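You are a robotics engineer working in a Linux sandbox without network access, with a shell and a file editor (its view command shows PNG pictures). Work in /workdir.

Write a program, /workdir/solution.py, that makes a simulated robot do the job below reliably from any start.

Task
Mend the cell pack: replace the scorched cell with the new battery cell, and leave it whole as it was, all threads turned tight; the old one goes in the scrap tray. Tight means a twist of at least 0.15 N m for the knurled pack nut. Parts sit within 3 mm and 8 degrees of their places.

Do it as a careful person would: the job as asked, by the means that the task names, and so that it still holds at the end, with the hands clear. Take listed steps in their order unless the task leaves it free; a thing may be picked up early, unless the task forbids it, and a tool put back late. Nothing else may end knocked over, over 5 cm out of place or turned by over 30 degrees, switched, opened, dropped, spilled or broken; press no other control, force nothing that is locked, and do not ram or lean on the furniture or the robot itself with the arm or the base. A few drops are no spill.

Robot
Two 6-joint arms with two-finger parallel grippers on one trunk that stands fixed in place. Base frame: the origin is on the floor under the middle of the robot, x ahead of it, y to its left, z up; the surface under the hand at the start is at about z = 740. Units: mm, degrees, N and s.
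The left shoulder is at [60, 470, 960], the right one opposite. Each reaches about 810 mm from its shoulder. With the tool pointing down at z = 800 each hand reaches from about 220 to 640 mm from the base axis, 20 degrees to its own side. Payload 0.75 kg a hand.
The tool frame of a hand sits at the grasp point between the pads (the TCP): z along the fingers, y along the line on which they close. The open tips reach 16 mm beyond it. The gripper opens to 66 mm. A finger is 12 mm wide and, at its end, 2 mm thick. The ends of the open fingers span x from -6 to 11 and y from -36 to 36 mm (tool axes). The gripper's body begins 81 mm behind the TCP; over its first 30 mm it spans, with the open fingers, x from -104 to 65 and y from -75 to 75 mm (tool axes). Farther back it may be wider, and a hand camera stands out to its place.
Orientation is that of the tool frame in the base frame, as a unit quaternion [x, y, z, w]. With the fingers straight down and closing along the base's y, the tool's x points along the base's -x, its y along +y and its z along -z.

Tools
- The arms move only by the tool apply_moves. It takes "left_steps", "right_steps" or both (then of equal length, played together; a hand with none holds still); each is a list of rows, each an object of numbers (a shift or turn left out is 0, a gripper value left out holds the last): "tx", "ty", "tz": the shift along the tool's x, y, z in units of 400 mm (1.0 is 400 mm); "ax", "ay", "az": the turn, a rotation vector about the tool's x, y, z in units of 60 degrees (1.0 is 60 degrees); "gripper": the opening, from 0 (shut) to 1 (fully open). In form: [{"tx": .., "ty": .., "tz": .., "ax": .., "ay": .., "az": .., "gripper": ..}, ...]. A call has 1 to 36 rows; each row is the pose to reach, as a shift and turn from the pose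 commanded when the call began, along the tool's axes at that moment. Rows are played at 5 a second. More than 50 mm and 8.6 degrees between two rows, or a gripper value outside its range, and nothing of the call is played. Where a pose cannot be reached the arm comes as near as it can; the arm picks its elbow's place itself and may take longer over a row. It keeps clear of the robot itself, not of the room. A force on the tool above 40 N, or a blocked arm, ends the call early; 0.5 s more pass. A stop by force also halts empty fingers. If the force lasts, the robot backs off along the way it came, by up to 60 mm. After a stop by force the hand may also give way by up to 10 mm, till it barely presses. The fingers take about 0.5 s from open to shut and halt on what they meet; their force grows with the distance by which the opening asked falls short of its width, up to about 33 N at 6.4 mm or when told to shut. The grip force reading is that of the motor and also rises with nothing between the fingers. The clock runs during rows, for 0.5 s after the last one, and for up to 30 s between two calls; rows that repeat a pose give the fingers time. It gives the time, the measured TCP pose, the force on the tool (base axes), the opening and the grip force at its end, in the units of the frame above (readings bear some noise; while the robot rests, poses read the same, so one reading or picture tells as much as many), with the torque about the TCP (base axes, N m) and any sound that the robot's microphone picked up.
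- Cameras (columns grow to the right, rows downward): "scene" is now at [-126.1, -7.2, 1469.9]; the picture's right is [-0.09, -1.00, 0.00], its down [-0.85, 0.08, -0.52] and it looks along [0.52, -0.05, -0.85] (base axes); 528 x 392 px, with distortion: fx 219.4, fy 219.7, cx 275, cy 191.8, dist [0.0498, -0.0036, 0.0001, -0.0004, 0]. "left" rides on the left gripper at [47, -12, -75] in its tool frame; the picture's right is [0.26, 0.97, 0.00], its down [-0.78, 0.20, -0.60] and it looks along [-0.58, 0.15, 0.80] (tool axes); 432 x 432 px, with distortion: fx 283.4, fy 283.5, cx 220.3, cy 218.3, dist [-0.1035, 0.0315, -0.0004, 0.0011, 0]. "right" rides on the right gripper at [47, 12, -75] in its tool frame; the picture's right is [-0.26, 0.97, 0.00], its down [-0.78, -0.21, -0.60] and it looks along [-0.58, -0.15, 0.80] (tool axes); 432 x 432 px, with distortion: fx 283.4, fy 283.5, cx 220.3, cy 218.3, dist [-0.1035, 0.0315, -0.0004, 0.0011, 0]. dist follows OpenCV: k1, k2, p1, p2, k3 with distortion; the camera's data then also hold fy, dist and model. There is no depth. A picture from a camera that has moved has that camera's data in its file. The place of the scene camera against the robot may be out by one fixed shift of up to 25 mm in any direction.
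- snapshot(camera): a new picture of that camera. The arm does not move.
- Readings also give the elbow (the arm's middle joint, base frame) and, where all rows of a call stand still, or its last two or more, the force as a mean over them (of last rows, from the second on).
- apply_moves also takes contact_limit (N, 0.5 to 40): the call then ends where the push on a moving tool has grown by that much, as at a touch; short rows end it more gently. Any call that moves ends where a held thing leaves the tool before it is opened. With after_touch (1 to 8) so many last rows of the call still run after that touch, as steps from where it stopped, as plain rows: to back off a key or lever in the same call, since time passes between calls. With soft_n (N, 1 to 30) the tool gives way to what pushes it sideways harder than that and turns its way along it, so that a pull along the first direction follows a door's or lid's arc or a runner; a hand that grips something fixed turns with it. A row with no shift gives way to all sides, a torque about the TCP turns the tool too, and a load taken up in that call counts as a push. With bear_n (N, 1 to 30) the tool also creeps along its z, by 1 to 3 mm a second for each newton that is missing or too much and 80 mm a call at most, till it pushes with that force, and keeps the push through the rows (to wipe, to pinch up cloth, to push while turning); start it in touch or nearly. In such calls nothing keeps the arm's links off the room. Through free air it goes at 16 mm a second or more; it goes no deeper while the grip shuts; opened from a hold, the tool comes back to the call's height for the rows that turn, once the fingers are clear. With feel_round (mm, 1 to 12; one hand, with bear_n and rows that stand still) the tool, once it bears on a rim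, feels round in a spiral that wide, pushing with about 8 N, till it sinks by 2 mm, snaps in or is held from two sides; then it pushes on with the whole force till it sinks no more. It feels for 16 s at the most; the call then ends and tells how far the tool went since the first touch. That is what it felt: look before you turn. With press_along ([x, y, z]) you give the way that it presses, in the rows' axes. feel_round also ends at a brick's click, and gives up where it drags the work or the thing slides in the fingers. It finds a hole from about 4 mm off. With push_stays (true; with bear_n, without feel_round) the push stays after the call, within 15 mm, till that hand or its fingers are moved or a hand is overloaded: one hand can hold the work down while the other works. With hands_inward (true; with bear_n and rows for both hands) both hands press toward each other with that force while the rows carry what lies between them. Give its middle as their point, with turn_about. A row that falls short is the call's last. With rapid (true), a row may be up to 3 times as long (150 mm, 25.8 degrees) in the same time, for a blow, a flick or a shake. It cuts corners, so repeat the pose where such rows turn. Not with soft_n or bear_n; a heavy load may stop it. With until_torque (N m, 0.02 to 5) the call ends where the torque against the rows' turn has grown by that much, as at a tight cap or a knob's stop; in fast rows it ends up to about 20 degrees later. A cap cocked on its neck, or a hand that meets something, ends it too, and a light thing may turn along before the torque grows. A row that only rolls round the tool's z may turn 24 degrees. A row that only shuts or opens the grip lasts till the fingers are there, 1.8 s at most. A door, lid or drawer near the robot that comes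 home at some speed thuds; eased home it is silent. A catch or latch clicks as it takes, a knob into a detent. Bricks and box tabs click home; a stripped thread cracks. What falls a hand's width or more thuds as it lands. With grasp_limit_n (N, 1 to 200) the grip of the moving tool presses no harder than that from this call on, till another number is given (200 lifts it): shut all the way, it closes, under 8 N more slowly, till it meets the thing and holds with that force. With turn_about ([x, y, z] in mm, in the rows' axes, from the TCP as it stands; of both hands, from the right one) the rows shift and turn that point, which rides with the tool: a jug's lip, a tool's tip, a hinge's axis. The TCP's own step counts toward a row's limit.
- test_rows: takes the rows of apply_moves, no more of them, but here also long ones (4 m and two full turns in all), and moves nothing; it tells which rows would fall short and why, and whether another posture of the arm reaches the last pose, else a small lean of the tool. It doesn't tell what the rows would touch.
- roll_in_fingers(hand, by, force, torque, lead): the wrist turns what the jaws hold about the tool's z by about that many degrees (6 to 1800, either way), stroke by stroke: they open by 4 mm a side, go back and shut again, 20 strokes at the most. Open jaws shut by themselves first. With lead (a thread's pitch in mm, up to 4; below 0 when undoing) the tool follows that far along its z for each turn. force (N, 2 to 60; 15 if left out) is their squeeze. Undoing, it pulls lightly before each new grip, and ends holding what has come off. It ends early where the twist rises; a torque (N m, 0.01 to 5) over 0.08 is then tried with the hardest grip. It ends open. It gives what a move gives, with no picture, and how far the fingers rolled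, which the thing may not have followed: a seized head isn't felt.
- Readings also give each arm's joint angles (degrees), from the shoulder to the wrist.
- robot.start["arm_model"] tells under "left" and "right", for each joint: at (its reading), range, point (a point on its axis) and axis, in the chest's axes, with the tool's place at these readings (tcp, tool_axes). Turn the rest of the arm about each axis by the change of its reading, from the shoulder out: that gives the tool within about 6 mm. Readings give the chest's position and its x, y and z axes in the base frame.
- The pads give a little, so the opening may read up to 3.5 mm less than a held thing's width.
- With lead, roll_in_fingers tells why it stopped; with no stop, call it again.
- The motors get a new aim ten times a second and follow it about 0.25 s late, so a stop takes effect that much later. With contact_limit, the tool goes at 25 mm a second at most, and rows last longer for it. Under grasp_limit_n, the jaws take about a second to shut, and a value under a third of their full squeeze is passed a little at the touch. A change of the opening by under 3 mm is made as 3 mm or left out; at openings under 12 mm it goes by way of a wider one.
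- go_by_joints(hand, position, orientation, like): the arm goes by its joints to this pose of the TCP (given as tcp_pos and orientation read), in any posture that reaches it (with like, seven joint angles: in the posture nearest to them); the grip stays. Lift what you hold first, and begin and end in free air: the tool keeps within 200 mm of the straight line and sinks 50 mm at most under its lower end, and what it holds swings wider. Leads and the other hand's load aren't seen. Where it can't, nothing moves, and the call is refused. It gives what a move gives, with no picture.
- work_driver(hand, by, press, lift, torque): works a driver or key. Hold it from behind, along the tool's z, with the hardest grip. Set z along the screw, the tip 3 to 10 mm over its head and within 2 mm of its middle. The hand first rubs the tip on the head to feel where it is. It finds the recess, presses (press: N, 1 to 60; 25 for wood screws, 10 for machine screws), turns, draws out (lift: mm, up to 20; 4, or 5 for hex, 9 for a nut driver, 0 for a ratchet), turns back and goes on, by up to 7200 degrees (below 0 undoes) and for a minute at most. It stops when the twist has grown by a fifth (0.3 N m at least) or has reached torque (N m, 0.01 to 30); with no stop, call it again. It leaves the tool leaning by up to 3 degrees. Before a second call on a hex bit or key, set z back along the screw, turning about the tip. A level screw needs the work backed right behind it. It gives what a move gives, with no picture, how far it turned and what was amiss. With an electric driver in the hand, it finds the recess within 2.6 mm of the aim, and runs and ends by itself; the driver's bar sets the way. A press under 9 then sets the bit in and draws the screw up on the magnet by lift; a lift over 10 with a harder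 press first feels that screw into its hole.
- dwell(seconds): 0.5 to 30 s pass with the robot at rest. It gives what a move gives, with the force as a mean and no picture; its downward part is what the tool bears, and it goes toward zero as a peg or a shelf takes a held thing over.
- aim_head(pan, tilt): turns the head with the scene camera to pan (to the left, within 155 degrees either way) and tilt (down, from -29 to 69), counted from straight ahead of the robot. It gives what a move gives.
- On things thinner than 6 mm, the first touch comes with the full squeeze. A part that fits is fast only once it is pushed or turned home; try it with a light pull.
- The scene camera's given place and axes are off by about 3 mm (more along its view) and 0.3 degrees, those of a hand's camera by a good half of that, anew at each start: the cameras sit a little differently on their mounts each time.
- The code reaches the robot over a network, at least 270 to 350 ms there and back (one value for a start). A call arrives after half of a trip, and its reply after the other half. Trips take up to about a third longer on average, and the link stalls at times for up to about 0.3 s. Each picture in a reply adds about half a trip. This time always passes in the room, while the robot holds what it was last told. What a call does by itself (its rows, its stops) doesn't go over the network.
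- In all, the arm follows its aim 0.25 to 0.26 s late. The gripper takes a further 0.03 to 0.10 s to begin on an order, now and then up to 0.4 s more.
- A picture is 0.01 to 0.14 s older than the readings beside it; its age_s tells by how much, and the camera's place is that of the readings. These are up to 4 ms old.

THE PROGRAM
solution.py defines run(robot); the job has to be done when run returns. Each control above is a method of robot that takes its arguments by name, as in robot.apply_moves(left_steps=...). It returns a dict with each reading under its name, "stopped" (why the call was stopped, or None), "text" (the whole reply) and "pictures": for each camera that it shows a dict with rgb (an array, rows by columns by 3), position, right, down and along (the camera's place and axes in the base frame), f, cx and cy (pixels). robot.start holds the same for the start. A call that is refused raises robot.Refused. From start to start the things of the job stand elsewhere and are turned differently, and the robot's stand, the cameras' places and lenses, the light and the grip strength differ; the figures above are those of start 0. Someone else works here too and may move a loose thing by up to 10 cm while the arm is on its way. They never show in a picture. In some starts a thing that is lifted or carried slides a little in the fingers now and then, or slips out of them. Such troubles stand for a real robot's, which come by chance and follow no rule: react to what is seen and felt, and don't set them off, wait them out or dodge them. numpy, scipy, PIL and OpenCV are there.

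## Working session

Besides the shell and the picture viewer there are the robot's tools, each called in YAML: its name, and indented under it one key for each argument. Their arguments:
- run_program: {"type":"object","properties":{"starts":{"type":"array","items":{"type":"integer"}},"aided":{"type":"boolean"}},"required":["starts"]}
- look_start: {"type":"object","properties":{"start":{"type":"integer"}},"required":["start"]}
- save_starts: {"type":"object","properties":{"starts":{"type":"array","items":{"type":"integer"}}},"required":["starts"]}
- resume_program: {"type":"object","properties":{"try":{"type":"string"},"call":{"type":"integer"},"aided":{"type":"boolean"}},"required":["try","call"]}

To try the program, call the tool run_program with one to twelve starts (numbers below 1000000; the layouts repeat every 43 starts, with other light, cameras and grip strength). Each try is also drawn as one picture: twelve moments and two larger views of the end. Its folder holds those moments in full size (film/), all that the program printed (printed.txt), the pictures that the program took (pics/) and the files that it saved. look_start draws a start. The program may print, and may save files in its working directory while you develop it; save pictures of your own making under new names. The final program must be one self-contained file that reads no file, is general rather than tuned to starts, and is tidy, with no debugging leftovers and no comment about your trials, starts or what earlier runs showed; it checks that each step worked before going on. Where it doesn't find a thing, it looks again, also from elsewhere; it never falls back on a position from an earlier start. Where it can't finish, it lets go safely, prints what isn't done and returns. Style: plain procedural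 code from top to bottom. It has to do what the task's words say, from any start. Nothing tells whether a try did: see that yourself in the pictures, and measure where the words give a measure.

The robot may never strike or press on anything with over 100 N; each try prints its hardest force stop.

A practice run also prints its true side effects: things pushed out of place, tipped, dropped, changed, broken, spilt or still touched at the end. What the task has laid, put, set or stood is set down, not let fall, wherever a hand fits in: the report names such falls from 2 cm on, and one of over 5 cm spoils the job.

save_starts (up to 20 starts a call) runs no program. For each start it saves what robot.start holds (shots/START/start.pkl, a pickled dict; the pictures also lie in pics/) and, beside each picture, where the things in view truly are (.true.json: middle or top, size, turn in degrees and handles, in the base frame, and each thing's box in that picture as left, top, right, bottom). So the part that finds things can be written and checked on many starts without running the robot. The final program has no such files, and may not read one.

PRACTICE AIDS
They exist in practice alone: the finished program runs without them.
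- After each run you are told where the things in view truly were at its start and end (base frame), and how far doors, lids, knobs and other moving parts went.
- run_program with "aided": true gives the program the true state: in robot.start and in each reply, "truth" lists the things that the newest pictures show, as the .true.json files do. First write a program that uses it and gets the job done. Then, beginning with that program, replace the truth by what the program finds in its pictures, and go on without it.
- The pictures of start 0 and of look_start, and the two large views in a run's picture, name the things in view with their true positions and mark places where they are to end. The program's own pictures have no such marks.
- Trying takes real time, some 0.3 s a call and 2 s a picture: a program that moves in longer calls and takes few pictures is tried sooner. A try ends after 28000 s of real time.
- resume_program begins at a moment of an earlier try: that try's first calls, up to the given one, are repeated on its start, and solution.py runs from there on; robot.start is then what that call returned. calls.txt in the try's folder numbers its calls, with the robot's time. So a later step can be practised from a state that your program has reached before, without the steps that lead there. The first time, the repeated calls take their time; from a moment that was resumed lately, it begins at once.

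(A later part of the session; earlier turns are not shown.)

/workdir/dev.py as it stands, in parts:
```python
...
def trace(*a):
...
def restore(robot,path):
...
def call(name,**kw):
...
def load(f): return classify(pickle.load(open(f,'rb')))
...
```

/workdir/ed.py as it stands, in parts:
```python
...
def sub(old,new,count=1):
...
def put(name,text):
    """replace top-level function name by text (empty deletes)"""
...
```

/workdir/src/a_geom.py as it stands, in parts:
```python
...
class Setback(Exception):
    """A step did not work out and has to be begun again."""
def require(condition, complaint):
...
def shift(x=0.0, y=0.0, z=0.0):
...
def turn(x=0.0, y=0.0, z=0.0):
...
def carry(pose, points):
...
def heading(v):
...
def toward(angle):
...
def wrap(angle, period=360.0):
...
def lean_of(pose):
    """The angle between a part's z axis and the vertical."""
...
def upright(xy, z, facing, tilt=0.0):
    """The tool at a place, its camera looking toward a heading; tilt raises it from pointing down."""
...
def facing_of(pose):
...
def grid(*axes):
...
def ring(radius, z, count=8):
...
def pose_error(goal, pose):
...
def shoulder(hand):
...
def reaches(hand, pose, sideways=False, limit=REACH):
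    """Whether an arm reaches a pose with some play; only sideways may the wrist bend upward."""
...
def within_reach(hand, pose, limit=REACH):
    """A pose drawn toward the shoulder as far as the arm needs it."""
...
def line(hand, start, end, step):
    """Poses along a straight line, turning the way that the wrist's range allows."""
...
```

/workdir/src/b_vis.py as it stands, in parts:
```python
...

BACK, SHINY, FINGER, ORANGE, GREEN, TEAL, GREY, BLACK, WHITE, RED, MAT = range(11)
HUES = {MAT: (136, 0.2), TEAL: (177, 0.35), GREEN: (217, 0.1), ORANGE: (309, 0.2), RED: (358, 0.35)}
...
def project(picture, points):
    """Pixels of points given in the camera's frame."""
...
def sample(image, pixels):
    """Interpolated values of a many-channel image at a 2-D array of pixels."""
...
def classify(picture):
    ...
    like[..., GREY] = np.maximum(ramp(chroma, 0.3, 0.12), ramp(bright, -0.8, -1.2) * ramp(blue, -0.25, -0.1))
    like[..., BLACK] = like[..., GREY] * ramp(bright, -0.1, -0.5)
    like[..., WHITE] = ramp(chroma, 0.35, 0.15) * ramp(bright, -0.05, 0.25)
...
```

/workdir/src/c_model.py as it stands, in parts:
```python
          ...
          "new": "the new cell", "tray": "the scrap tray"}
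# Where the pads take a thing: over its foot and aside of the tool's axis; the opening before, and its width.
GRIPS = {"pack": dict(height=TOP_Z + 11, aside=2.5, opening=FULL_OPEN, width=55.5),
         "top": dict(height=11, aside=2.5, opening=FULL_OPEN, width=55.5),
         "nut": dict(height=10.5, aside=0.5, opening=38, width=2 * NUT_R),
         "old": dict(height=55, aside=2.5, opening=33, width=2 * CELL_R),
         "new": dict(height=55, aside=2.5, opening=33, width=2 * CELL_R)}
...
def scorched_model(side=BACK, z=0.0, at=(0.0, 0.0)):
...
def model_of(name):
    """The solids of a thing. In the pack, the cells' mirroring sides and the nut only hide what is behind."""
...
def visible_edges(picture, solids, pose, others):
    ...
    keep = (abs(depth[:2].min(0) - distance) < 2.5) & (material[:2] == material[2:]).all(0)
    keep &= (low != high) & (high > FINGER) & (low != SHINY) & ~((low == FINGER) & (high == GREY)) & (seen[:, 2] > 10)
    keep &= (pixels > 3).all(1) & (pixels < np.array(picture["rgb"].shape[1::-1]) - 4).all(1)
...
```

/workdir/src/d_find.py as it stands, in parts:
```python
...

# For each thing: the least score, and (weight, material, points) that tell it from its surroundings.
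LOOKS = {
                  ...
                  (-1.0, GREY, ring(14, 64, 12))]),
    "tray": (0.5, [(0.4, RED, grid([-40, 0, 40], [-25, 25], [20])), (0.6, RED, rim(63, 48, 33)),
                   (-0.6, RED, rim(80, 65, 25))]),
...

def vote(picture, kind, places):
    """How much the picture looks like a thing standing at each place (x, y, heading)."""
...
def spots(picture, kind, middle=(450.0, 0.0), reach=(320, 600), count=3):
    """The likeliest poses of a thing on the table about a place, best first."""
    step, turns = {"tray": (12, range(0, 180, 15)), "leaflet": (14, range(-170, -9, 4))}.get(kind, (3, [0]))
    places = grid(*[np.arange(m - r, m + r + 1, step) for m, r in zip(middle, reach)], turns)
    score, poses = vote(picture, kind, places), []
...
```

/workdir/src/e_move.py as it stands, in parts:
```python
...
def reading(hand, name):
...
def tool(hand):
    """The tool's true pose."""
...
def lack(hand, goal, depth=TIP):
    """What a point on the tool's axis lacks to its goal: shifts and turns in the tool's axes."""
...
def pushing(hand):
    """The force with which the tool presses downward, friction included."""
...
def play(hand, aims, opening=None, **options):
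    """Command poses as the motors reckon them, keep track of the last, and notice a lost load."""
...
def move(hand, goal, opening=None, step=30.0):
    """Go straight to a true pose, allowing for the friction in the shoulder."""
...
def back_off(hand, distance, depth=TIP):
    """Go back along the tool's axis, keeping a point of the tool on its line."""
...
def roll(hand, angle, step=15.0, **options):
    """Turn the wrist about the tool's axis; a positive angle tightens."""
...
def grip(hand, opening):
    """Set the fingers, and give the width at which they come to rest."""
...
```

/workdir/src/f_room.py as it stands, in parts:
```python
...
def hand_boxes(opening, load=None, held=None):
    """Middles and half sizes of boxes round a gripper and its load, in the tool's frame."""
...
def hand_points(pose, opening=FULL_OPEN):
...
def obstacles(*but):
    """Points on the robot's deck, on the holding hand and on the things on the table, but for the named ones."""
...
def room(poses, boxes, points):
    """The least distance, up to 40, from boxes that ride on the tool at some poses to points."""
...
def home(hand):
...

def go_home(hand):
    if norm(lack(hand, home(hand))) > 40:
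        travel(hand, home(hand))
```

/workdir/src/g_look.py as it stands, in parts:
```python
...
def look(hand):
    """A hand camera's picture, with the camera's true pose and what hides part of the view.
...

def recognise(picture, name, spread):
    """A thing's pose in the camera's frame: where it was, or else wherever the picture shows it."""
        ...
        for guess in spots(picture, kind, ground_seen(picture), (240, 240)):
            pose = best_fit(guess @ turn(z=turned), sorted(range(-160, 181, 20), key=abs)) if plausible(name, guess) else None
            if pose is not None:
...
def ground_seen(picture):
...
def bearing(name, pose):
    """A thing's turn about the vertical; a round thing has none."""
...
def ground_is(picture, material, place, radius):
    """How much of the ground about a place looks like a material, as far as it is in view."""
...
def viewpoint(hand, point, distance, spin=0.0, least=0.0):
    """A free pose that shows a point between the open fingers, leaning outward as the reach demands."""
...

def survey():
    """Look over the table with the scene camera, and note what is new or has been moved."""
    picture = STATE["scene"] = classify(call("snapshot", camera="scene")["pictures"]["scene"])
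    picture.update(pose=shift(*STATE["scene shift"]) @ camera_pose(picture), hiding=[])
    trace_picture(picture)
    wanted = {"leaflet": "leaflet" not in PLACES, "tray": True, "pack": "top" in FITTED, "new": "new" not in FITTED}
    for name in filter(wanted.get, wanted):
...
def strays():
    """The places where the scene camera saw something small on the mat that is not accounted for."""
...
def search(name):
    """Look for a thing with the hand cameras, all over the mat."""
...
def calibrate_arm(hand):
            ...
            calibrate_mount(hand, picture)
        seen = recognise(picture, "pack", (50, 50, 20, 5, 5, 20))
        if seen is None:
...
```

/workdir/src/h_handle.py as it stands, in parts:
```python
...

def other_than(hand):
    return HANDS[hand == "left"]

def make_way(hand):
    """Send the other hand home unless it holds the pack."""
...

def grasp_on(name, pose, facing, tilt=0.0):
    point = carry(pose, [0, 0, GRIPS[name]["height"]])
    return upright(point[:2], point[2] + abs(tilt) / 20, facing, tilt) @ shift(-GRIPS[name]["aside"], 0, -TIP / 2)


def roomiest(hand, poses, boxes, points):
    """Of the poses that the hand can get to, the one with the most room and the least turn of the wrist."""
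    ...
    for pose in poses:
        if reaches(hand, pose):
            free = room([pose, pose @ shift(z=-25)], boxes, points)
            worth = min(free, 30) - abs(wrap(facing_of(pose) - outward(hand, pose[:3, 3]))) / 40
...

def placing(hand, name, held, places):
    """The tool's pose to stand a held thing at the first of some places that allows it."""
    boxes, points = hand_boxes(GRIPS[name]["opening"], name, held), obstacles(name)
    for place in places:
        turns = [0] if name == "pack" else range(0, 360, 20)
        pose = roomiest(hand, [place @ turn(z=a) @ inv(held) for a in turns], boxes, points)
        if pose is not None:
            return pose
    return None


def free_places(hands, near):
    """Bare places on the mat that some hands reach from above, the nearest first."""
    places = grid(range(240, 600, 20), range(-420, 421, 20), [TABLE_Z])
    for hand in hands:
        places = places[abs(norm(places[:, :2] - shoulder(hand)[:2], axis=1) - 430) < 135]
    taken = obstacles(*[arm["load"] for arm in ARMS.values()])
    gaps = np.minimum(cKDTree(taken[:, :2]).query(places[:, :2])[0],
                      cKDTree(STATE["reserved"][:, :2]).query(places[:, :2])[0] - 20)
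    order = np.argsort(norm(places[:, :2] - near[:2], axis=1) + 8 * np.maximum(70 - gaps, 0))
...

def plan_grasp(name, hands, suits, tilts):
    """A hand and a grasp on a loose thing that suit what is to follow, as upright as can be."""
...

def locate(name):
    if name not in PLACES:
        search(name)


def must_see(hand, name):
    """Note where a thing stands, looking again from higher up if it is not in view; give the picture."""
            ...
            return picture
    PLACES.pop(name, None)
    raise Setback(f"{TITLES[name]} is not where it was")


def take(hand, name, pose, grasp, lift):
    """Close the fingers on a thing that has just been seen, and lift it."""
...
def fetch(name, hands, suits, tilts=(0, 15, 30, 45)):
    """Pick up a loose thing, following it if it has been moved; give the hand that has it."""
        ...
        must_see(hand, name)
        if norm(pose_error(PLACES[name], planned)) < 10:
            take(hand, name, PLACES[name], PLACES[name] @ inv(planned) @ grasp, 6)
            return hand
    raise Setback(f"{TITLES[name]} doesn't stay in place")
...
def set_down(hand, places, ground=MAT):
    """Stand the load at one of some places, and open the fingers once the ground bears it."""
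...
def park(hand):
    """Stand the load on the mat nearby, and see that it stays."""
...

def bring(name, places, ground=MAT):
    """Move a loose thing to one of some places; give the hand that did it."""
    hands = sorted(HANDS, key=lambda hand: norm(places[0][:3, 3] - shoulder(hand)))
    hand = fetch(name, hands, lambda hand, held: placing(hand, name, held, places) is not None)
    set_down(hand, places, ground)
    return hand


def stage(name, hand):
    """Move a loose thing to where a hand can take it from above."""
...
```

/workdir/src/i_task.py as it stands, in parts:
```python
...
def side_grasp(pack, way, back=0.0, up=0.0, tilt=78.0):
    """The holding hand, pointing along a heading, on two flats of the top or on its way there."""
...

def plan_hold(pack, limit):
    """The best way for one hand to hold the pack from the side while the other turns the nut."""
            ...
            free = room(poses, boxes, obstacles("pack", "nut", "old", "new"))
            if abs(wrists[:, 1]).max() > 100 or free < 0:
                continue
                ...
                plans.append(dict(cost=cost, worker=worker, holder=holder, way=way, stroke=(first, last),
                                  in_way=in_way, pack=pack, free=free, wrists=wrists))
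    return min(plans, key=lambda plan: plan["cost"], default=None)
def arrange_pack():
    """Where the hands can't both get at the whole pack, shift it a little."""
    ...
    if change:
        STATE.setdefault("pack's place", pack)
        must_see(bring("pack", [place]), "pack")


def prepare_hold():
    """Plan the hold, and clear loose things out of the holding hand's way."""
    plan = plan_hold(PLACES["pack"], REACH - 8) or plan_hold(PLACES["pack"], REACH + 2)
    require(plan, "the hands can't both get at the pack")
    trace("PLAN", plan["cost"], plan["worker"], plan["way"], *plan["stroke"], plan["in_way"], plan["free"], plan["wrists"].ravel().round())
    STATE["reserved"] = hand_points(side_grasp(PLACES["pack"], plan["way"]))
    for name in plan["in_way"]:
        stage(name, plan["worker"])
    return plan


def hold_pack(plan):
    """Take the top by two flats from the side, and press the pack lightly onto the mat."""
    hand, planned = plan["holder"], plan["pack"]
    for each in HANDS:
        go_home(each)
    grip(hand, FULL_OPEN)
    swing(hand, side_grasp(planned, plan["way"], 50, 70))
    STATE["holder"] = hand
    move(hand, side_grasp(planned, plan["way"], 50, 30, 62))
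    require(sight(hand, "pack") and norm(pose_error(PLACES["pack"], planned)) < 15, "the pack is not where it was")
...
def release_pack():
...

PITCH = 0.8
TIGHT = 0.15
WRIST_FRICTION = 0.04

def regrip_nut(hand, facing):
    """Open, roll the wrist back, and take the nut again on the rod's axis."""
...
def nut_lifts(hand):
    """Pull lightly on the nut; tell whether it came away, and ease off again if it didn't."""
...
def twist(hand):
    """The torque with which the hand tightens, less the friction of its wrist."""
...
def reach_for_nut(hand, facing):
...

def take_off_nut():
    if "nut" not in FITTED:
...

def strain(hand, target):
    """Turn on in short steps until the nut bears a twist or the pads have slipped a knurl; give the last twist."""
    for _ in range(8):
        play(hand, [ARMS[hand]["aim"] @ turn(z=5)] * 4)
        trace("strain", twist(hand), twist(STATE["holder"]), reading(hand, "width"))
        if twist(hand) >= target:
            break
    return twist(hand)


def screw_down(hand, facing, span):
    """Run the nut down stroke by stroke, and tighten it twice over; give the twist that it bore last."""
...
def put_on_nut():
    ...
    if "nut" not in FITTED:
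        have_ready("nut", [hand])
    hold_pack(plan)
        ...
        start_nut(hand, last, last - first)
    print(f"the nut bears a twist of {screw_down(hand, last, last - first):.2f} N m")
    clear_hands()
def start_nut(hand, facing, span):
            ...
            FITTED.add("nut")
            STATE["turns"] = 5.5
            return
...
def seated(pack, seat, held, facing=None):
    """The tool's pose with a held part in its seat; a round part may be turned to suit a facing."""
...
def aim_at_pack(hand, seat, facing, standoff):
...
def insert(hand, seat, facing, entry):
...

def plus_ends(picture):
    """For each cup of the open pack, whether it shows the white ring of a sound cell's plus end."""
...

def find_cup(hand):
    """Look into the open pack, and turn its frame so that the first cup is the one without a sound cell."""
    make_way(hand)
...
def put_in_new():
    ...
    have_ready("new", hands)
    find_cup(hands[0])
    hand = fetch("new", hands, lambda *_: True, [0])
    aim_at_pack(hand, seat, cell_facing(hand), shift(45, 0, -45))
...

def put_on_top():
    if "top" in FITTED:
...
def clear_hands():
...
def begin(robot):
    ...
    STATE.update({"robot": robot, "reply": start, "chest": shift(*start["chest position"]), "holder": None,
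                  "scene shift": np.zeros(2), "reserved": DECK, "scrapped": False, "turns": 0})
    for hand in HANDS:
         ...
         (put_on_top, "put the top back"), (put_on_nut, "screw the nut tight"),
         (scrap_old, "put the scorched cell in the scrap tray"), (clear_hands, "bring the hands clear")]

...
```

View /workdir/pics/a.png

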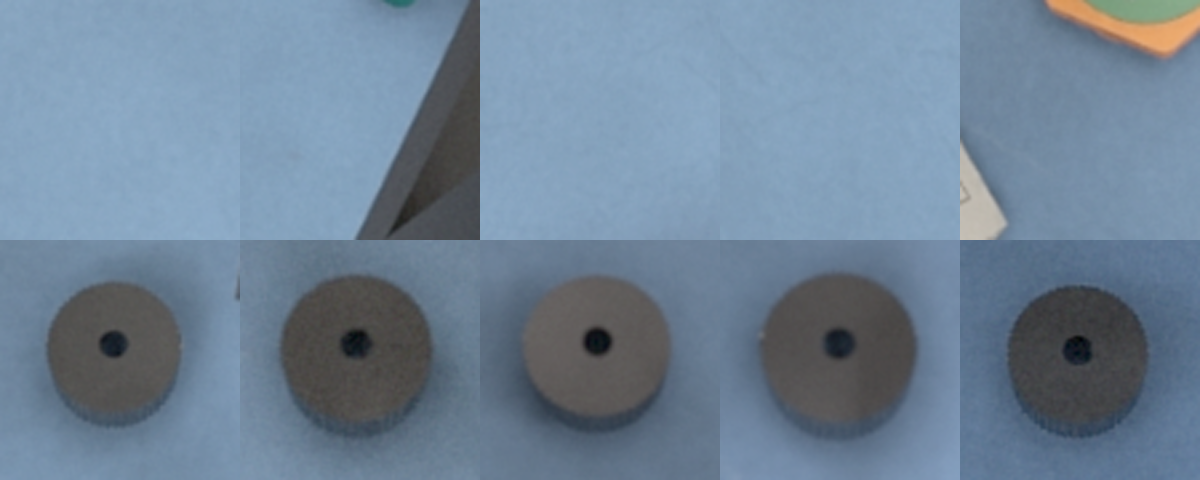

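```bash
cd /workdir; cp -r src src_v2; cat > x.py <<'E'
from ed import *
# ---- vision
sub("BACK, SHINY, FINGER, ORANGE, GREEN, TEAL, GREY, BLACK, WHITE, RED, MAT = range(11)","BACK, SHINY, FINGER, GREY, BURNT, ORANGE, GREEN, TEAL, BLACK, WHITE, RED, MAT = range(12)")
sub("""    like[..., BLACK] = like""","""    like[..., BURNT] = 1 - like[..., [GREEN, TEAL, RED, MAT]].max(2)
    like[..., BLACK] = like""")
sub("(high == GREY))","(high <= BURNT))")
sub('''# For each thing: the least score''','''def rod_look(material, length, radius):
    """The look of a cylinder that lies along x."""
    along = np.linspace(-0.4, 0.4, 7) * length
    beside = np.vstack([grid(along, [-radius - 7, radius + 7], [radius]),
                        grid([-length / 2 - 9, length / 2 + 9], [-5, 0, 5], [radius])])
    return 0.6, [(1.0, material, grid(along, [-radius / 2, radius / 2], [1.5 * radius])), (-1.0, material, beside)]


# For each thing: the least score''')
sub('''    "tray": (0.5, [(0.4''','''    "lying new": rod_look(TEAL, CELL_H, CELL_R),
    "lying old": rod_look(BURNT, CELL_H, CELL_R),
    "lying nut": rod_look(GREY, NUT_H - 3, NUT_R),
    "perched nut": (0.6, [(0.7, GREY, ring(9, 95)), (0.6, GREEN, ring(19, 82, 12)), (-0.7, GREY, ring(21, 88, 12))]),
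    "flipped top": (0.6, [(0.4, ORANGE, ring(24, 14, 12)), (0.4, ORANGE, ring(12, 16)), (0.2, MAT, ring(44, 7))]),
    "tray": (0.5, [(0.4''')
sub('''def vote(picture''','''# How a thing rests when it has fallen.
FALLEN = {"lying new": shift(-CELL_H / 2, 0, CELL_R) @ turn(y=90), "lying old": shift(-CELL_H / 2, 0, CELL_R) @ turn(y=90),
          "lying nut": shift(-8.5, 0, NUT_R) @ turn(y=90), "perched nut": shift(z=TOP_Z + 15),
          "flipped top": shift(z=20) @ turn(x=180)}


def vote(picture''')
sub("}\n\n\n# How a thing rests","}\n# How a thing rests")
sub('''    step, turns = {"tray": (12, range(0, 180, 15)), "leaflet": (14, range(-170, -9, 4))}.get(kind, (3, [0]))
''','''    step, turns = {"tray": (12, range(0, 180, 15)), "leaflet": (14, range(-170, -9, 4)),
                   "lying": (5, range(0, 180, 12))}.get(kind.split()[0], (3, [0]))
''')
put("recognise",'''
def recognise(picture, name, slack=1):
    """A thing's pose in the camera's frame: where it was, or else wherever and however the picture shows it.

    slack tells how much the camera's own pose is in doubt.
    """
    standing = "open pack" if name == "pack" and "top" not in FITTED else name
    camera, hiding = inv(picture["pose"]), picture["hiding"]
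    if name != "pack" and "pack" in PLACES:
        hiding = hiding + [(model_of("pack"), camera @ PLACES["pack"])]

    def best_fit(guess, turns):
        up, lying = abs(guess[2, :3]).round(), 45 < lean_of(guess) < 135
        doubt = slack if standing in ("pack", "top") or lying else 0.06
        spread = np.r_[np.where(up, 3 * doubt, 30), np.where(up, 20, doubt)]
        solids = scorched_model(BURNT) if name == "old" and lying else model_of(name)
        fits = [fit(picture, solids, camera @ guess @ turn(z=a), hiding, spread, (16, 10, 6, 4, 3, 3),
                    shift(z=GRIPS[name]["height"])) for a in (turns if name in ("pack", "top") else [0])]
        most = max(share * count for _, share, count in fits)
        pose, share, count = next(f for f in fits if f[1] * f[2] >= 0.95 * most)
        trace("fit", standing, share, count, [f[2] for f in fits][:6], (picture["pose"] @ pose)[:3, 3], lean_of(picture["pose"] @ pose))
        level = abs((picture["pose"] @ pose)[2, 3] - guess[2, 3]) < 10 * slack + 15 * lying
        return pose if share > 0.5 + 0.15 * (name in ("top", "nut")) and count > 20 and level else None

    pose = best_fit(PLACES[name], (0, 60)) if name in PLACES else None
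    guesses = (spot @ FALLEN.get(kind, bearing(name, PLACES.get(name, np.eye(4))))
               for kind in [standing] + [kind for kind in FALLEN if kind.endswith(name)]
               for spot in spots(picture, kind, ground_seen(picture), (240, 240)) if plausible(kind, spot))
    while pose is None and (guess := next(guesses, None)) is not None:
        pose = best_fit(guess, sorted(range(-160, 181, 20), key=abs))
    return pose
''')
put("plausible",'''
def plausible(kind, pose):
    """Whether a thing can be there: not on the leaflet, whose pictures look like it, nor inside the pack."""
    if kind != "leaflet" and "leaflet" in PLACES:
        x, y, _ = carry(inv(PLACES["leaflet"]), pose[:3, 3])
        if abs(x) < 240 and y > 0:
            return False
    on_pack = "pack" in PLACES and norm(pose[:2, 3] - PLACES["pack"][:2, 3]) < 35
    return kind in ("pack", "open pack", "leaflet") or on_pack == (kind == "perched nut")
''')
put("sight",'''
def shows_boss(picture, pose):
    """Whether the nut's face has the step of its boss, which belongs underneath."""
    points = np.array([ring(r, NUT_H, 24) for r in np.arange(5, 10.6, 0.5)])
    light = sample(cv2.GaussianBlur(picture["image"], (0, 0), 0.7), project(picture, carry(pose, points))).mean(2)
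    dip = np.percentile(1 - light.min(0) / light.max(0), 80)
    trace("boss", dip)
    return dip > 0.3


def sight(hand, name, picture=None):
    """Look at a thing and note where it is; tell whether it was seen."""
    picture = picture or look(hand)
    seen = recognise(picture, name)
    if seen is None:
        return False
    pose, height = picture["pose"] @ seen, GRIPS[name]["height"]
    if lean_of(pose) < 45:
        pose = shift(*carry(pose, [0, 0, height]) - [0, 0, height]) @ bearing(name, pose)
        if name == "nut" and name in STATE["fallen"] and shows_boss(picture, seen):
            pose = pose @ shift(z=NUT_H) @ turn(x=180)
    PLACES[name] = pose
    return True
''')
sub('recognise(picture, "pack", (50, 50, 20, 5, 5, 20))','recognise(picture, "pack", 5)')
sub("""        PLACES.pop(name, None)
        FITTED.discard(name)
        raise Setback(f"{TITLES[name]} slipped""","""        PLACES.pop(name, None)
        FITTED.discard(name)
        STATE["fallen"].add(name)
        STATE["missed at"] = pose[:2, 3]
        raise Setback(f"{TITLES[name]} slipped""")
put("search",'''
def view(hand, point, distance):
    """Take a hand to where its camera shows a point; tell whether there is such a place."""
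    pose = viewpoint(hand, point, distance)
    if pose is not None:
        make_way(hand)
        travel(hand, pose, FULL_OPEN)
    return pose is not None


def locate(name):
    """Look for a missing thing with the hand cameras: at what the scene camera saw, then all over the mat."""
    if name in PLACES:
        return
    last = np.r_[STATE["missed at"], TABLE_Z + 20]
    mat = [p for p in grid([240, 400, 550], range(-375, 376, 150), last[2:]) if ground_is(STATE["scene"], MAT, p, 60) > 0.3]
    for places in (strays(), [last] + mat):
        for place in sorted(places, key=lambda p: norm(p - last)):
            if view(nearest_hands(place)[0], place, 170) and sight(nearest_hands(place)[0], name):
                return
    raise Setback(f"{TITLES[name]} is not to be seen")
''')
s=open('src/h_handle.py').read()
s=s.replace('''def locate(name):
    if name not in PLACES:
        search(name)


''','')
open('src/h_handle.py','w').write(s)
put("other_than",''); put("make_way",'')
put("go_home",'''
def go_home(hand):
    if norm(lack(hand, home(hand))) > 40:
        travel(hand, home(hand))


def other_than(hand):
    return HANDS[hand == "left"]


def nearest_hands(place):
    return sorted(HANDS, key=lambda hand: norm(place[:2] - shoulder(hand)[:2]))


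def make_way(hand):
    """Send the other hand home unless it holds the pack."""
    if not STATE["holder"]:
        go_home(other_than(hand))
''')
put("travel",'''
def lowest(pose, boxes):
    """The heights over the table of the undersides of boxes that ride on the tool."""
    return carry(pose, boxes[0])[:, 2] - boxes[1] @ abs(pose[2, :3]) - TABLE_Z


def travel(hand, goal, opening=None):
    """Go to a true pose, rising on the way no higher than is needed to clear everything."""
    arm, start = ARMS[hand], tool(hand)
    boxes = hand_boxes(max(reading(hand, "width"), opening or 0), arm["load"], arm["held"])
    points, routes = obstacles(arm["load"]), []
    enough = min(18, room([start, goal], boxes, points) - 2)
    for level in min(max(start[2, 3], goal[2, 3]), TABLE_Z + 180) + np.arange(0, 161, 20):
        first, last = (within_reach(hand, shift(z=max(level - p[2, 3], 0)) @ p) for p in (start, goal))
        plumb = [upright(p[:2, 3], p[2, 3], facing_of(p)) for p in (first, last) if lean_of(p) < 142]
        route = [first] + [p for p in plumb if reaches(hand, p)] + [last]
        poses = [pose for ends in zip(route, route[1:]) for pose in line(hand, *ends, 15)]
        if min(lowest(pose, boxes).min() for pose in poses) > 15:
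            routes.append((room(poses, boxes, points), route))
            if routes[-1][0] > enough or level > TABLE_Z + 280:
                break
    route = max(routes, key=lambda option: option[0])[1] + [within_reach(hand, goal)]
    for stop in route:
        if stop is route[-1] or min(norm(pose_error(stop, end)) for end in (start, route[-1])) > 8:
            move(hand, stop, opening, 20 if arm["load"] else 35)
            require(norm(lack(hand, stop)) < 30, f"the {hand} arm was stopped on its way")
''')
# ---- handling
put("grasp_on",'''
def grasp_on(name, pose, facing, tilt=0.0):
    x, y, z = carry(pose, [0, 0, GRIPS[name]["height"]])
    return upright((x, y), max(z, TABLE_Z + 10.5) + abs(tilt) / 20, facing, tilt) @ shift(-GRIPS[name]["aside"], 0, -TIP / 2)
''')
sub("        if reaches(hand, pose):\n            free","        if lowest(pose, boxes)[1:7].min() > 2 and reaches(hand, pose):\n            free")
put("placing",'''
def placing(hand, name, held, places):
    """The tool's pose to put a held thing at the first of some places that allows it.

    The thing goes on its foot, or on its side where the hand can't lean that far.
    """
    boxes, points = hand_boxes(GRIPS[name]["opening"], name, held), obstacles(name)
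    tilt, rest = heading([-held[2, 2], -held[0, 2]]), np.eye(4)
    if not -48 < tilt < GRIPS[name]["lean"]:
        short = tilt - np.clip(tilt - np.sign(tilt) * (70 if name == "top" else 90), -40, GRIPS[name]["lean"])
        rest = turn(*held[1, :3] * short)
        rest = shift(*-carry(rest, OUTLINES[name]).mean(0)[:2], -carry(rest, OUTLINES[name])[:, 2].min()) @ rest
    for place in places:
        turns = [0] if name == "pack" else range(0, 360, 20)
        pose = roomiest(hand, [place @ turn(z=a) @ rest @ inv(held) for a in turns], boxes, points)
        if pose is not None:
            return pose
    return None
''')
sub('opening=FULL_OPEN, width=55.5)','opening=FULL_OPEN, width=55.5, lean=64)',2)
sub('width=2 * NUT_R)','width=2 * NUT_R, lean=52)')
sub('width=2 * CELL_R)','width=2 * CELL_R, lean=78)',2)
sub("# Where the pads take a thing: over its foot and aside of the tool's axis; the opening before, and its width.",
"# Where the pads take a thing: over its foot and aside of the tool's axis; the opening before, its width,\n# and how far the hand can lean when it puts the thing down.")
put("plan_grasp",'''
def plan_grasp(name, hands, suits, tilts, avoid=DECK):
    """A hand and a grasp on a loose thing that suit what is to follow, at the first tilt that has one."""
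    pose, flats = PLACES[name], name in ("pack", "top")
    facings = heading(pose[:3, 0]) + np.arange(30, 390, 60 if flats else 15)
    if 45 < lean_of(pose) < 135:
        facings = heading(pose[:3, 2]) + np.array([0, 180])
    boxes = hand_boxes(GRIPS[name]["opening"])
    points = np.vstack([avoid, obstacles(name, "pack" if pose[2, 3] > TABLE_Z + TOP_Z else name)])
    for tilt in tilts:
        for hand in hands:
            grasps = [grasp_on(name, pose, facing, tilt) for facing in facings]
            for _ in range(len(grasps) if len(grasps) <= 6 else 1):
                grasp = roomiest(hand, grasps, boxes, points)
                if grasp is not None and suits(hand, inv(grasp) @ pose):
                    return hand, grasp
                grasps = [g for g in grasps if g is not grasp]
    return None, None
''')
sub("""    PLACES.pop(name, None)
    raise Setback(f"{TITLES[name]} is not where it was")""","""    STATE["missed at"] = PLACES.pop(name)[:2, 3]
    raise Setback(f"{TITLES[name]} is not where it was")""")
sub("""        if norm(pose_error(PLACES[name], planned)) < 10:
            take(hand, name, PLACES[name], PLACES[name] @ inv(planned) @ grasp, 6)
""","""        error = pose_error(PLACES[name], planned)
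        if norm(error) < 10:
            tilt = heading([-grasp[2, 2], -grasp[2, 0]])
            take(hand, name, PLACES[name], grasp_on(name, PLACES[name], facing_of(grasp) + error[5], tilt), 6)
""")
put("bring",'''
def bring(name, places, ground=MAT):
    """Move a loose thing to one of some places; give the hand that did it."""
    hand = fetch(name, nearest_hands(places[0][:3, 3]), lambda hand, held: placing(hand, name, held, places) is not None)
    set_down(hand, places, ground)
    return hand
''')
open('src/h_handle.py','a').write('''

# ---------------------------------------------------------------- fallen things

def white_end(picture, cell):
    """Whether the upper end of a cell shows the white ring of a sound cell's plus pole."""
    pixels = project(picture, carry(inv(picture["pose"]) @ cell, ring(5.5, CELL_H - 1.5, 12)))
    trace("white", sample(picture["like"], pixels[None])[0].mean(0)[[WHITE, GREY]])
    return sample(picture["like"], pixels[None])[..., WHITE].mean() > 0.3


def find_plus_end():
    """Look at an end of the lying new cell to tell which way round it lies."""
    swap, boxes = shift(z=CELL_H) @ turn(x=180), hand_boxes(FULL_OPEN)
    for hand in nearest_hands(PLACES["new"][:3, 3]):
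        poses = [upright(carry(cell, [0, 0, CELL_H])[:2] - back * toward(facing), TABLE_Z + back + 20, facing)
                 for cell in (PLACES["new"], PLACES["new"] @ swap) for back in (50, 110)
                 for facing in heading(cell[:3, 2]) + np.array([150, 180, 210])]
        pose = roomiest(hand, poses, boxes, obstacles())
        if pose is not None:
            make_way(hand)
            travel(hand, pose, FULL_OPEN)
            picture = must_see(hand, "new")
            near = min(PLACES["new"], PLACES["new"] @ swap, key=lambda cell: cell[:3, 2] @ picture["pose"][:3, 2])
            PLACES["new"] = near if white_end(picture, near) else near @ swap
            return
    raise Setback("the ends of the new cell can't be seen")


def stand_up(name):
    """Bring a thing that has fallen back onto its foot on the mat, by a quarter turn at a time."""
    for _ in range(5):
        locate(name)
        hands = nearest_hands(PLACES[name][:3, 3])
        require(view(hands[0], carry(PLACES[name], OUTLINES[name]).mean(0), 100), f"{TITLES[name]} is out of reach")
        must_see(hands[0], name)
        lean, height = lean_of(PLACES[name]), PLACES[name][2, 3] - TABLE_Z
        trace("FALLEN", name, lean, PLACES[name][:3, 3])
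        if lean < 45 and height < 20:
            STATE["fallen"].discard(name)
            return
        if name == "new":
            find_plus_end()
        places = {hand: free_places([hand], PLACES[name][:3, 3]) for hand in HANDS}

        def rights(hand, held):
            pose = placing(hand, name, held, places[hand])
            return pose is not None and lean_of(pose @ held) < max(5, lean - (100 if name == "top" else 75))

        tilts = (0, 45, -30, -40, 50, -20)
        if plan_grasp(name, hands, rights, tilts)[0]:
            hand = fetch(name, hands, rights, tilts)
        else:
            hand = fetch(name, hands, lambda *_: True)
        set_down(hand, places[hand])
    raise Setback(f"{TITLES[name]} doesn't stand up")
''')
# ---- task
put("take_off_nut",'''
def unscrew(hand, first, last):
    """Undo the nut stroke by stroke until it lifts off, and stand it on the mat."""
    while STATE["turns"] < 16:
        regrip_nut(hand, first)
        roll(hand, first - last)
        trace("UNDO", STATE["turns"], twist(hand), pushing(hand), reading(hand, "width"))
        held = inv(tool(hand)) @ PLACES["pack"] @ shift(z=ROD_Z - 1.5)
        STATE["turns"] += (last - first) / 360
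        if STATE["turns"] > THREAD - 2 and nut_lifts(hand):
            ARMS[hand].update(load="nut", held=shift(y=-held[1, 3]) @ held)
            FITTED.discard("nut")
            back_off(hand, 8)
            move(hand, within_reach(hand, shift(z=20) @ tool(hand)))
            park(hand)
            return
    raise Setback("the nut doesn't come off")


def take_off_nut():
    if "nut" in FITTED:
        plan = prepare_hold()
        hold_pack(plan)
        reach_for_nut(plan["worker"], plan["stroke"][0])
        unscrew(plan["worker"], *plan["stroke"])
        release_pack()
''')
sub("PITCH = 0.8\n","PITCH = 0.8\nTHREAD = 6.0        # turns from where the nut meets the top to the rod's tip\n")
sub('STATE["turns"] = 5.5','STATE["turns"] = THREAD - span / 360')
put("screw_down",'''
def screw_down(hand, first, last):
    """Run the nut down stroke by stroke, and tighten it twice over; give the twist that it bore last."""
    margins, goes, stiff = [1.5, 1.8, 1.7, 1.5, 1.3, 1.2, 1.1], 0, False
    while STATE["turns"] > -THREAD and goes < len(margins):
        regrip_nut(hand, last)
        if not stiff:
            stiff = roll(hand, last - first, 12, until_torque=TIGHT)["stopped"] or twist(hand) > 1.3 * TIGHT
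        elif STATE["turns"] > 2:
            stiff = strain(hand, 1.5 * TIGHT)
            if stiff:
                unscrew(hand, first, last)
                raise Setback("the nut jammed on its way down")
        elif strain(hand, margins[goes] * TIGHT) and goes:
            return twist(hand)
        else:
            goes += 1
        STATE["turns"] -= abs(wrap(last - facing_of(tool(hand)))) / 360
        trace("SCREW", STATE["turns"], goes, twist(hand), twist(STATE["holder"]), pushing(hand), reading(hand, "width"))
    raise Setback("the nut is not tight")
''')
put("strain",'''
def strain(hand, target):
    """Turn on in short steps, by no more than the pads may slip; tell whether the nut bore a twist."""
    for _ in range(8):
        play(hand, [ARMS[hand]["aim"] @ turn(z=5)] * 4)
        trace("strain", twist(hand), twist(STATE["holder"]), reading(hand, "width"))
        if twist(hand) >= target:
            return True
    return False
''')
sub("screw_down(hand, last, last - first)","screw_down(hand, first, last)")
sub('have_ready("nut", [hand])','have_ready("nut", [hand], hand_points(side_grasp(plan["pack"], plan["way"]), FULL_OPEN + 12))')
put("have_ready",'''
def have_ready(name, hands, avoid=DECK):
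    """See to it that one of some hands can take a loose thing from straight above."""
    locate(name)
    if lean_of(PLACES[name]) > 45:
        stand_up(name)
    if not plan_grasp(name, hands, lambda *_: True, [0], avoid)[0]:
        stage(name, hands[0])
''')
put("plus_ends",'')
put("find_cup",'''
def inspect_pack(hand):
    """Look at the pack from above and note which parts are in it.

    The frame of the open pack is turned so that its first cup is the one without a sound cell.
    """
    require(view(hand, carry(PLACES["pack"], [0, 0, TOP_Z]), 75), "no hand can get a view of the pack")
    picture = look(hand)
    if "top" in STATE["fallen"] and ground_is(picture, GREEN, carry(PLACES["pack"], [0, 0, TOP_Z + 15]), 22) > 0.3:
        FITTED.add("top")
    if not sight(hand, "pack", picture):
        picture = must_see(hand, "pack")
    pack = PLACES["pack"]
    if "top" in FITTED:
        seen = {"nut": ground_is(picture, GREY, carry(pack, [0, 0, ROD_Z + 10]), 10) > 0.6}
        trace("nut seen", ground_is(picture, GREY, carry(pack, [0, 0, ROD_Z + 10]), 10))
    else:
        sound = [white_end(picture, pack @ shift(*cup, FLOOR_Z)) for cup in CUPS]
        require(sum(sound) >= 2, "the pack lacks a sound cell")
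        pack = PLACES["pack"] = pack @ turn(z=120 * np.argmin(sound))
        dark = ground_is(picture, GREY, carry(pack, [*CUPS[0], FLOOR_Z + CELL_H - 1.5]), 7)
        trace("old seen", dark)
        seen = {"new": all(sound), "old": dark > 0.75 and not all(sound)}
    for name, there in seen.items():
        if there:
            FITTED.add(name)
            PLACES.pop(name, None)
        elif name in FITTED:
            FITTED.discard(name)
            STATE["fallen"].add(name)
    STATE["fallen"] -= FITTED
''')
sub("""    find_cup(hand)
    planned,""","""    inspect_pack(hand)
    require("old" in FITTED, "the scorched cell is not in the pack")
    planned,""")
sub("    find_cup(hands[0])\n","")
sub("""    grip(hand, FULL_OPEN)
    picture = look(hand)
    require(sight(hand, "pack", picture) and all(plus_ends(picture)), "the pack doesn't show three plus ends")
""","""    inspect_pack(hand)
    require("new" in FITTED, "the pack doesn't show three plus ends")
""")
put("put_on_top",'''
def top_gap(hand):
    """How far the top sits above its seat, at its highest corner."""
    picture = look(hand)
    seen = recognise(picture, "pack")
    require(seen is not None, "the pack's top is not to be made out")
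    pose = picture["pose"] @ seen
    trace("GAP", pose[2, 3] - TABLE_Z, lean_of(pose))
    return pose[2, 3] - TABLE_Z + 30 * np.radians(lean_of(pose))


def put_on_top():
    hands = working_hands()
    if "top" not in FITTED:
        seat = shift(z=TOP_Z) @ turn(z=120 * round((STATE["top's heading"] - heading(PLACES["pack"][:3, 0])) / 120))
        have_ready("top", hands)
        boxes, points = hand_boxes(FULL_OPEN), obstacles("pack", "top")
        hands = [fetch("top", hands, lambda hand, held: roomiest(
            hand, [seated(PLACES["pack"], seat, held)], boxes, points) is not None, [0])]
        aim_at_pack(hands[0], seat, None, shift(-35, 0, -52))
        insert(hands[0], seat, None, ROD_Z - TOP_Z)
    else:
        inspect_pack(hands[0])
    if top_gap(hands[0]) > 4:
        take_off_top()
        raise Setback("the top didn't sit down on the cells")
''')
put("prepare_hold",'''
def prepare_hold():
    """Plan the hold, and clear loose things out of the holding hand's way."""
    locate("pack")
    if {"nut", "old"} <= FITTED:
        arrange_pack()
    plan = plan_hold(PLACES["pack"], REACH - 8) or plan_hold(PLACES["pack"], REACH + 2, -8)
    require(plan, "the hands can't both get at the pack")
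    trace("PLAN", plan["cost"], plan["worker"], plan["way"], *plan["stroke"], plan["in_way"])
    STATE["reserved"] = hand_points(side_grasp(PLACES["pack"], plan["way"]))
    for name in plan["in_way"]:
        stage(name, plan["worker"])
    return plan
''')
sub("def plan_hold(pack, limit):","def plan_hold(pack, limit, least=0):")
sub("or free < 0:","or free < least:")
sub(", free=free, wrists=wrists","")
sub("""        STATE.setdefault("pack's place", pack)
        must_see(bring("pack", [place]), "pack")
""","""        STATE.setdefault("pack's place", pack)
        must_see(bring("pack", [place]), "pack")


def put_pack_back():
    \"\"\"Undo a large shift of the pack.\"\"\"
    locate("pack")
    place = STATE.get("pack's place", PLACES["pack"])
    error = pose_error(place, PLACES["pack"])
    if norm(error[:2]) > 42 or abs(error[5]) > 24:
        must_see(bring("pack", [place]), "pack")
""")
sub("""    survey()
    require("pack" in PLACES and "tray" in PLACES,""","""    survey()
    for pan in (0, 35, -35):
        if not {"pack", "tray"} <= set(PLACES):
            call("aim_head", pan=pan, tilt=58)
            survey()
    require({"pack", "tray"} <= set(PLACES),""")
sub('''"scrapped": False, "turns": 0}''','''"scrapped": False, "turns": 0,
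                  "fallen": set(), "missed at": np.array([350.0, 0.0])}''')
sub('''(scrap_old, "put the scorched cell in the scrap tray"), (clear''','''(scrap_old, "put the scorched cell in the scrap tray"), (put_pack_back, "put the pack back"),
         (clear''')
put("persist",'''
def take_stock():
    """After a setback, look over the table and into the pack, and pick up what has fallen."""
    survey()
    inspect_pack(working_hands()[0])
    for name in sorted(STATE["fallen"]):
        stand_up(name)


def persist(step, tries=7):
    """Do a step; after a setback, empty the hands, take stock and begin it again."""
    for attempt in range(tries):
        try:
            if attempt:
                clear_hands()
            if attempt and step not in (get_bearings, clear_hands):
                take_stock()
            step()
            return True
        except (Setback, STATE["robot"].Refused) as trouble:
            print(trouble)
            trace("SETBACK", trouble)
    return False
''')
E
python3 x.py; cat > x.py <<'E'
exec(open('dev.py').read())
restore(None,'runs/039_start3/s4.pkl'); STATE['fallen']={'nut'}
def use(f):
    p=load(f); PLACES.clear(); PLACES.update(p['meta']['places']); FITTED.clear(); FITTED.update(p['meta']['fitted']); ARMS.update(p['meta']['arms'])
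    h=[h for h in HANDS if ARMS[h]['seen'] is not None][0]
    p['hiding']=p['hiding'][:1]; return p,h
for k,n in ((348,'old'),(351,'old'),(355,'old'),(380,'new'),(383,'new'),(387,'new'),(413,'nut'),(348,'nut'),(303,'nut'),(413,'top')):
    p,h=use(f'runs/040_start3/p{k:04d}.pic'); PLACES.pop(n,None); t=time.time()
    ok=sight(h,n,p); print('==',k,n,ok,ok and carry(PLACES[n],OUTLINES[n]).mean(0),ok and lean_of(PLACES[n]),round(time.time()-t,1))
for f in ('039_start5/p0218','039_start18/p0262','039_start11/p0275','034_start25/p0568','039_start11/p0495'):
    p,h=use(f'runs/{f}.pic'); sight(h,'nut',p)
E
python3 x.py | cut -d' ' -f2- | cut -c1-120
```

```text
spot old 456.29 192.67 0.0 0.8
fit old 0.17 6 [6] [455.89 193.16 740.  ] 0.0
spot lying old 371.8 271.53 118.19 1.0
spot lying old 512.55 149.94 121.71 0.65
fit old 1.0 103 [103] [389.55 244.32 739.6 ] 89.42
348 old True [374.34 273.32 739.93] 89.42478650537828 1.0
spot lying old 371.32 272.59 117.83 1.0
spot lying old 325.44 389.26 69.82 0.65
fit old 0.99 101 [101] [388.03 250.16 739.37] 89.72
351 old True [372.69 279.1  739.53] 89.72270129890589 0.6
spot lying old 372.34 274.92 118.08 1.0
spot lying old 320.77 56.94 89.4 0.85
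spot lying old 331.77 -42.89 89.0 0.82
fit old 0.94 99 [99] [386.48 243.16 739.66] 89.5
355 old True [371.2  272.13 739.95] 89.50345871068754 0.6
spot new 351.22 69.23 0.0 0.88
spot new 246.14 216.96 0.0 0.52
spot new 272.09 214.51 0.0 0.52
fit new 0.08 7 [7] [253.03 218.84 740.  ] 0.0
fit new 0.09 15 [15] [276.58 208.73 740.  ] 0.01
spot lying new 275.2 207.33 -6.33 1.0
spot lying new 368.76 44.44 126.0 1.0
spot lying new 375.64 7.47 125.0 0.82
fit new 0.96 117 [117] [245.02 209.93 743.73] 90.05
380 new True [277.5  205.74 743.7 ] 90.04851345408753 1.0
spot new 245.55 204.03 0.0 0.52
spot new 281.66 197.46 0.0 0.52
fit new 0.12 16 [16] [253.53 210.07 740.  ] 0.0
fit new 0.05 8 [8] [277.36 197.52 740.  ] 0.0
spot lying new 273.11 206.02 172.49 1.0
fit new 1.0 121 [121] [307.3  203.14 747.19] 89.77
383 new True [274.82 207.31 747.32] 89.76876093954856 0.7
spot new 295.83 212.77 0.0 0.52
spot new 264.43 218.05 0.0 0.52
fit new 0.13 15 [15] [295.72 205.92 740.  ] 0.0
fit new 0.14 15 [15] [265.04 223.83 740.  ] 0.0
spot lying new 271.95 208.0 -6.21 1.0
fit new 1.0 123 [123] [243.02 210.92 746.88] 90.16
387 new True [275.49 206.64 746.79] 90.157725186855 0.8
spot nut 502.5 148.55 0.0 1.0
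spot nut 441.69 -13.9 0.0 0.85
spot nut 520.1 108.41 0.0 0.84
fit nut 0.0 0 [0] [441.69 -13.9  740.  ] 0.0
spot lying nut 501.41 148.87 109.3 1.0
spot lying nut 774.0 -168.7 101.33 0.95
spot lying nut 581.21 -102.7 155.65 0.9
fit nut 0.46 31 [31] [501.7  141.25 752.43] 90.6
spot perched nut 588.8 -131.44 0.0 0.84
spot perched nut 654.34 -228.23 0.0 0.79
spot perched nut 646.1 -78.19 0.0 0.71
413 nut False False False 0.7
spot nut 509.65 158.05 0.0 1.0
spot nut 452.96 330.27 0.0 0.89
spot nut 522.96 119.17 0.0 0.85
fit nut 0.0 0 [0] [452.96 330.27 740.  ] 0.0
spot lying nut 504.69 161.46 60.21 1.0
spot lying nut 440.46 329.05 48.3 0.88
spot lying nut 517.03 126.37 156.41 0.85
fit nut 0.63 42 [42] [511.71 150.13 748.78] 89.87
fit nut 0.0 0 [0] [434.81 322.7  752.9 ] 90.0
348 nut False False False 0.7
spot nut 339.58 160.49 0.0 1.0
spot nut 395.92 171.63 0.0 0.81
spot nut 524.5 84.1 0.0 0.77
fit nut 0.76 41 [41] [340.45 161.12 740.  ] 0.0
boss 0.06
303 nut True [340.45 161.12 747.  ] 0.0 0.1
spot top 460.21 68.66 0.0 1.0
spot top 654.55 -226.75 0.0 0.56
spot top 753.91 -162.34 0.0 0.54
fit top 0.91 257 [242, 242, 257, 243, 257, 257] [458.94  66.6  739.4 ] 0.2
413 top True [458.9   66.6  750.73] 0.0 1.6
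fit nut 0.78 42 [42] [421.48 299.67 740.  ] 0.0
boss 0.1
fit nut 0.94 51 [51] [320.88 220.03 740.  ] 0.0
boss 0.05
fit nut 0.91 49 [49] [419.33 -39.62 740.  ] 0.0
boss 0.07
fit nut 0.5 27 [27] [301.66 157.66 740.  ] 0.0
spot nut 300.66 157.11 0.0 1.0
spot nut 347.48 195.74 0.0 0.89
spot nut 505.94 182.86 0.0 0.77
fit nut 0.74 40 [40] [300.64 157.59 739.98] 0.0
boss 0.11
spot nut 329.06 -47.03 0.0 1.0
spot nut 421.6 -73.64 0.0 0.85
spot nut 209.05 33.91 0.0 0.78
fit nut 1.0 67 [67] [329.31 -46.93 740.  ] 0.0
boss 0.07
```

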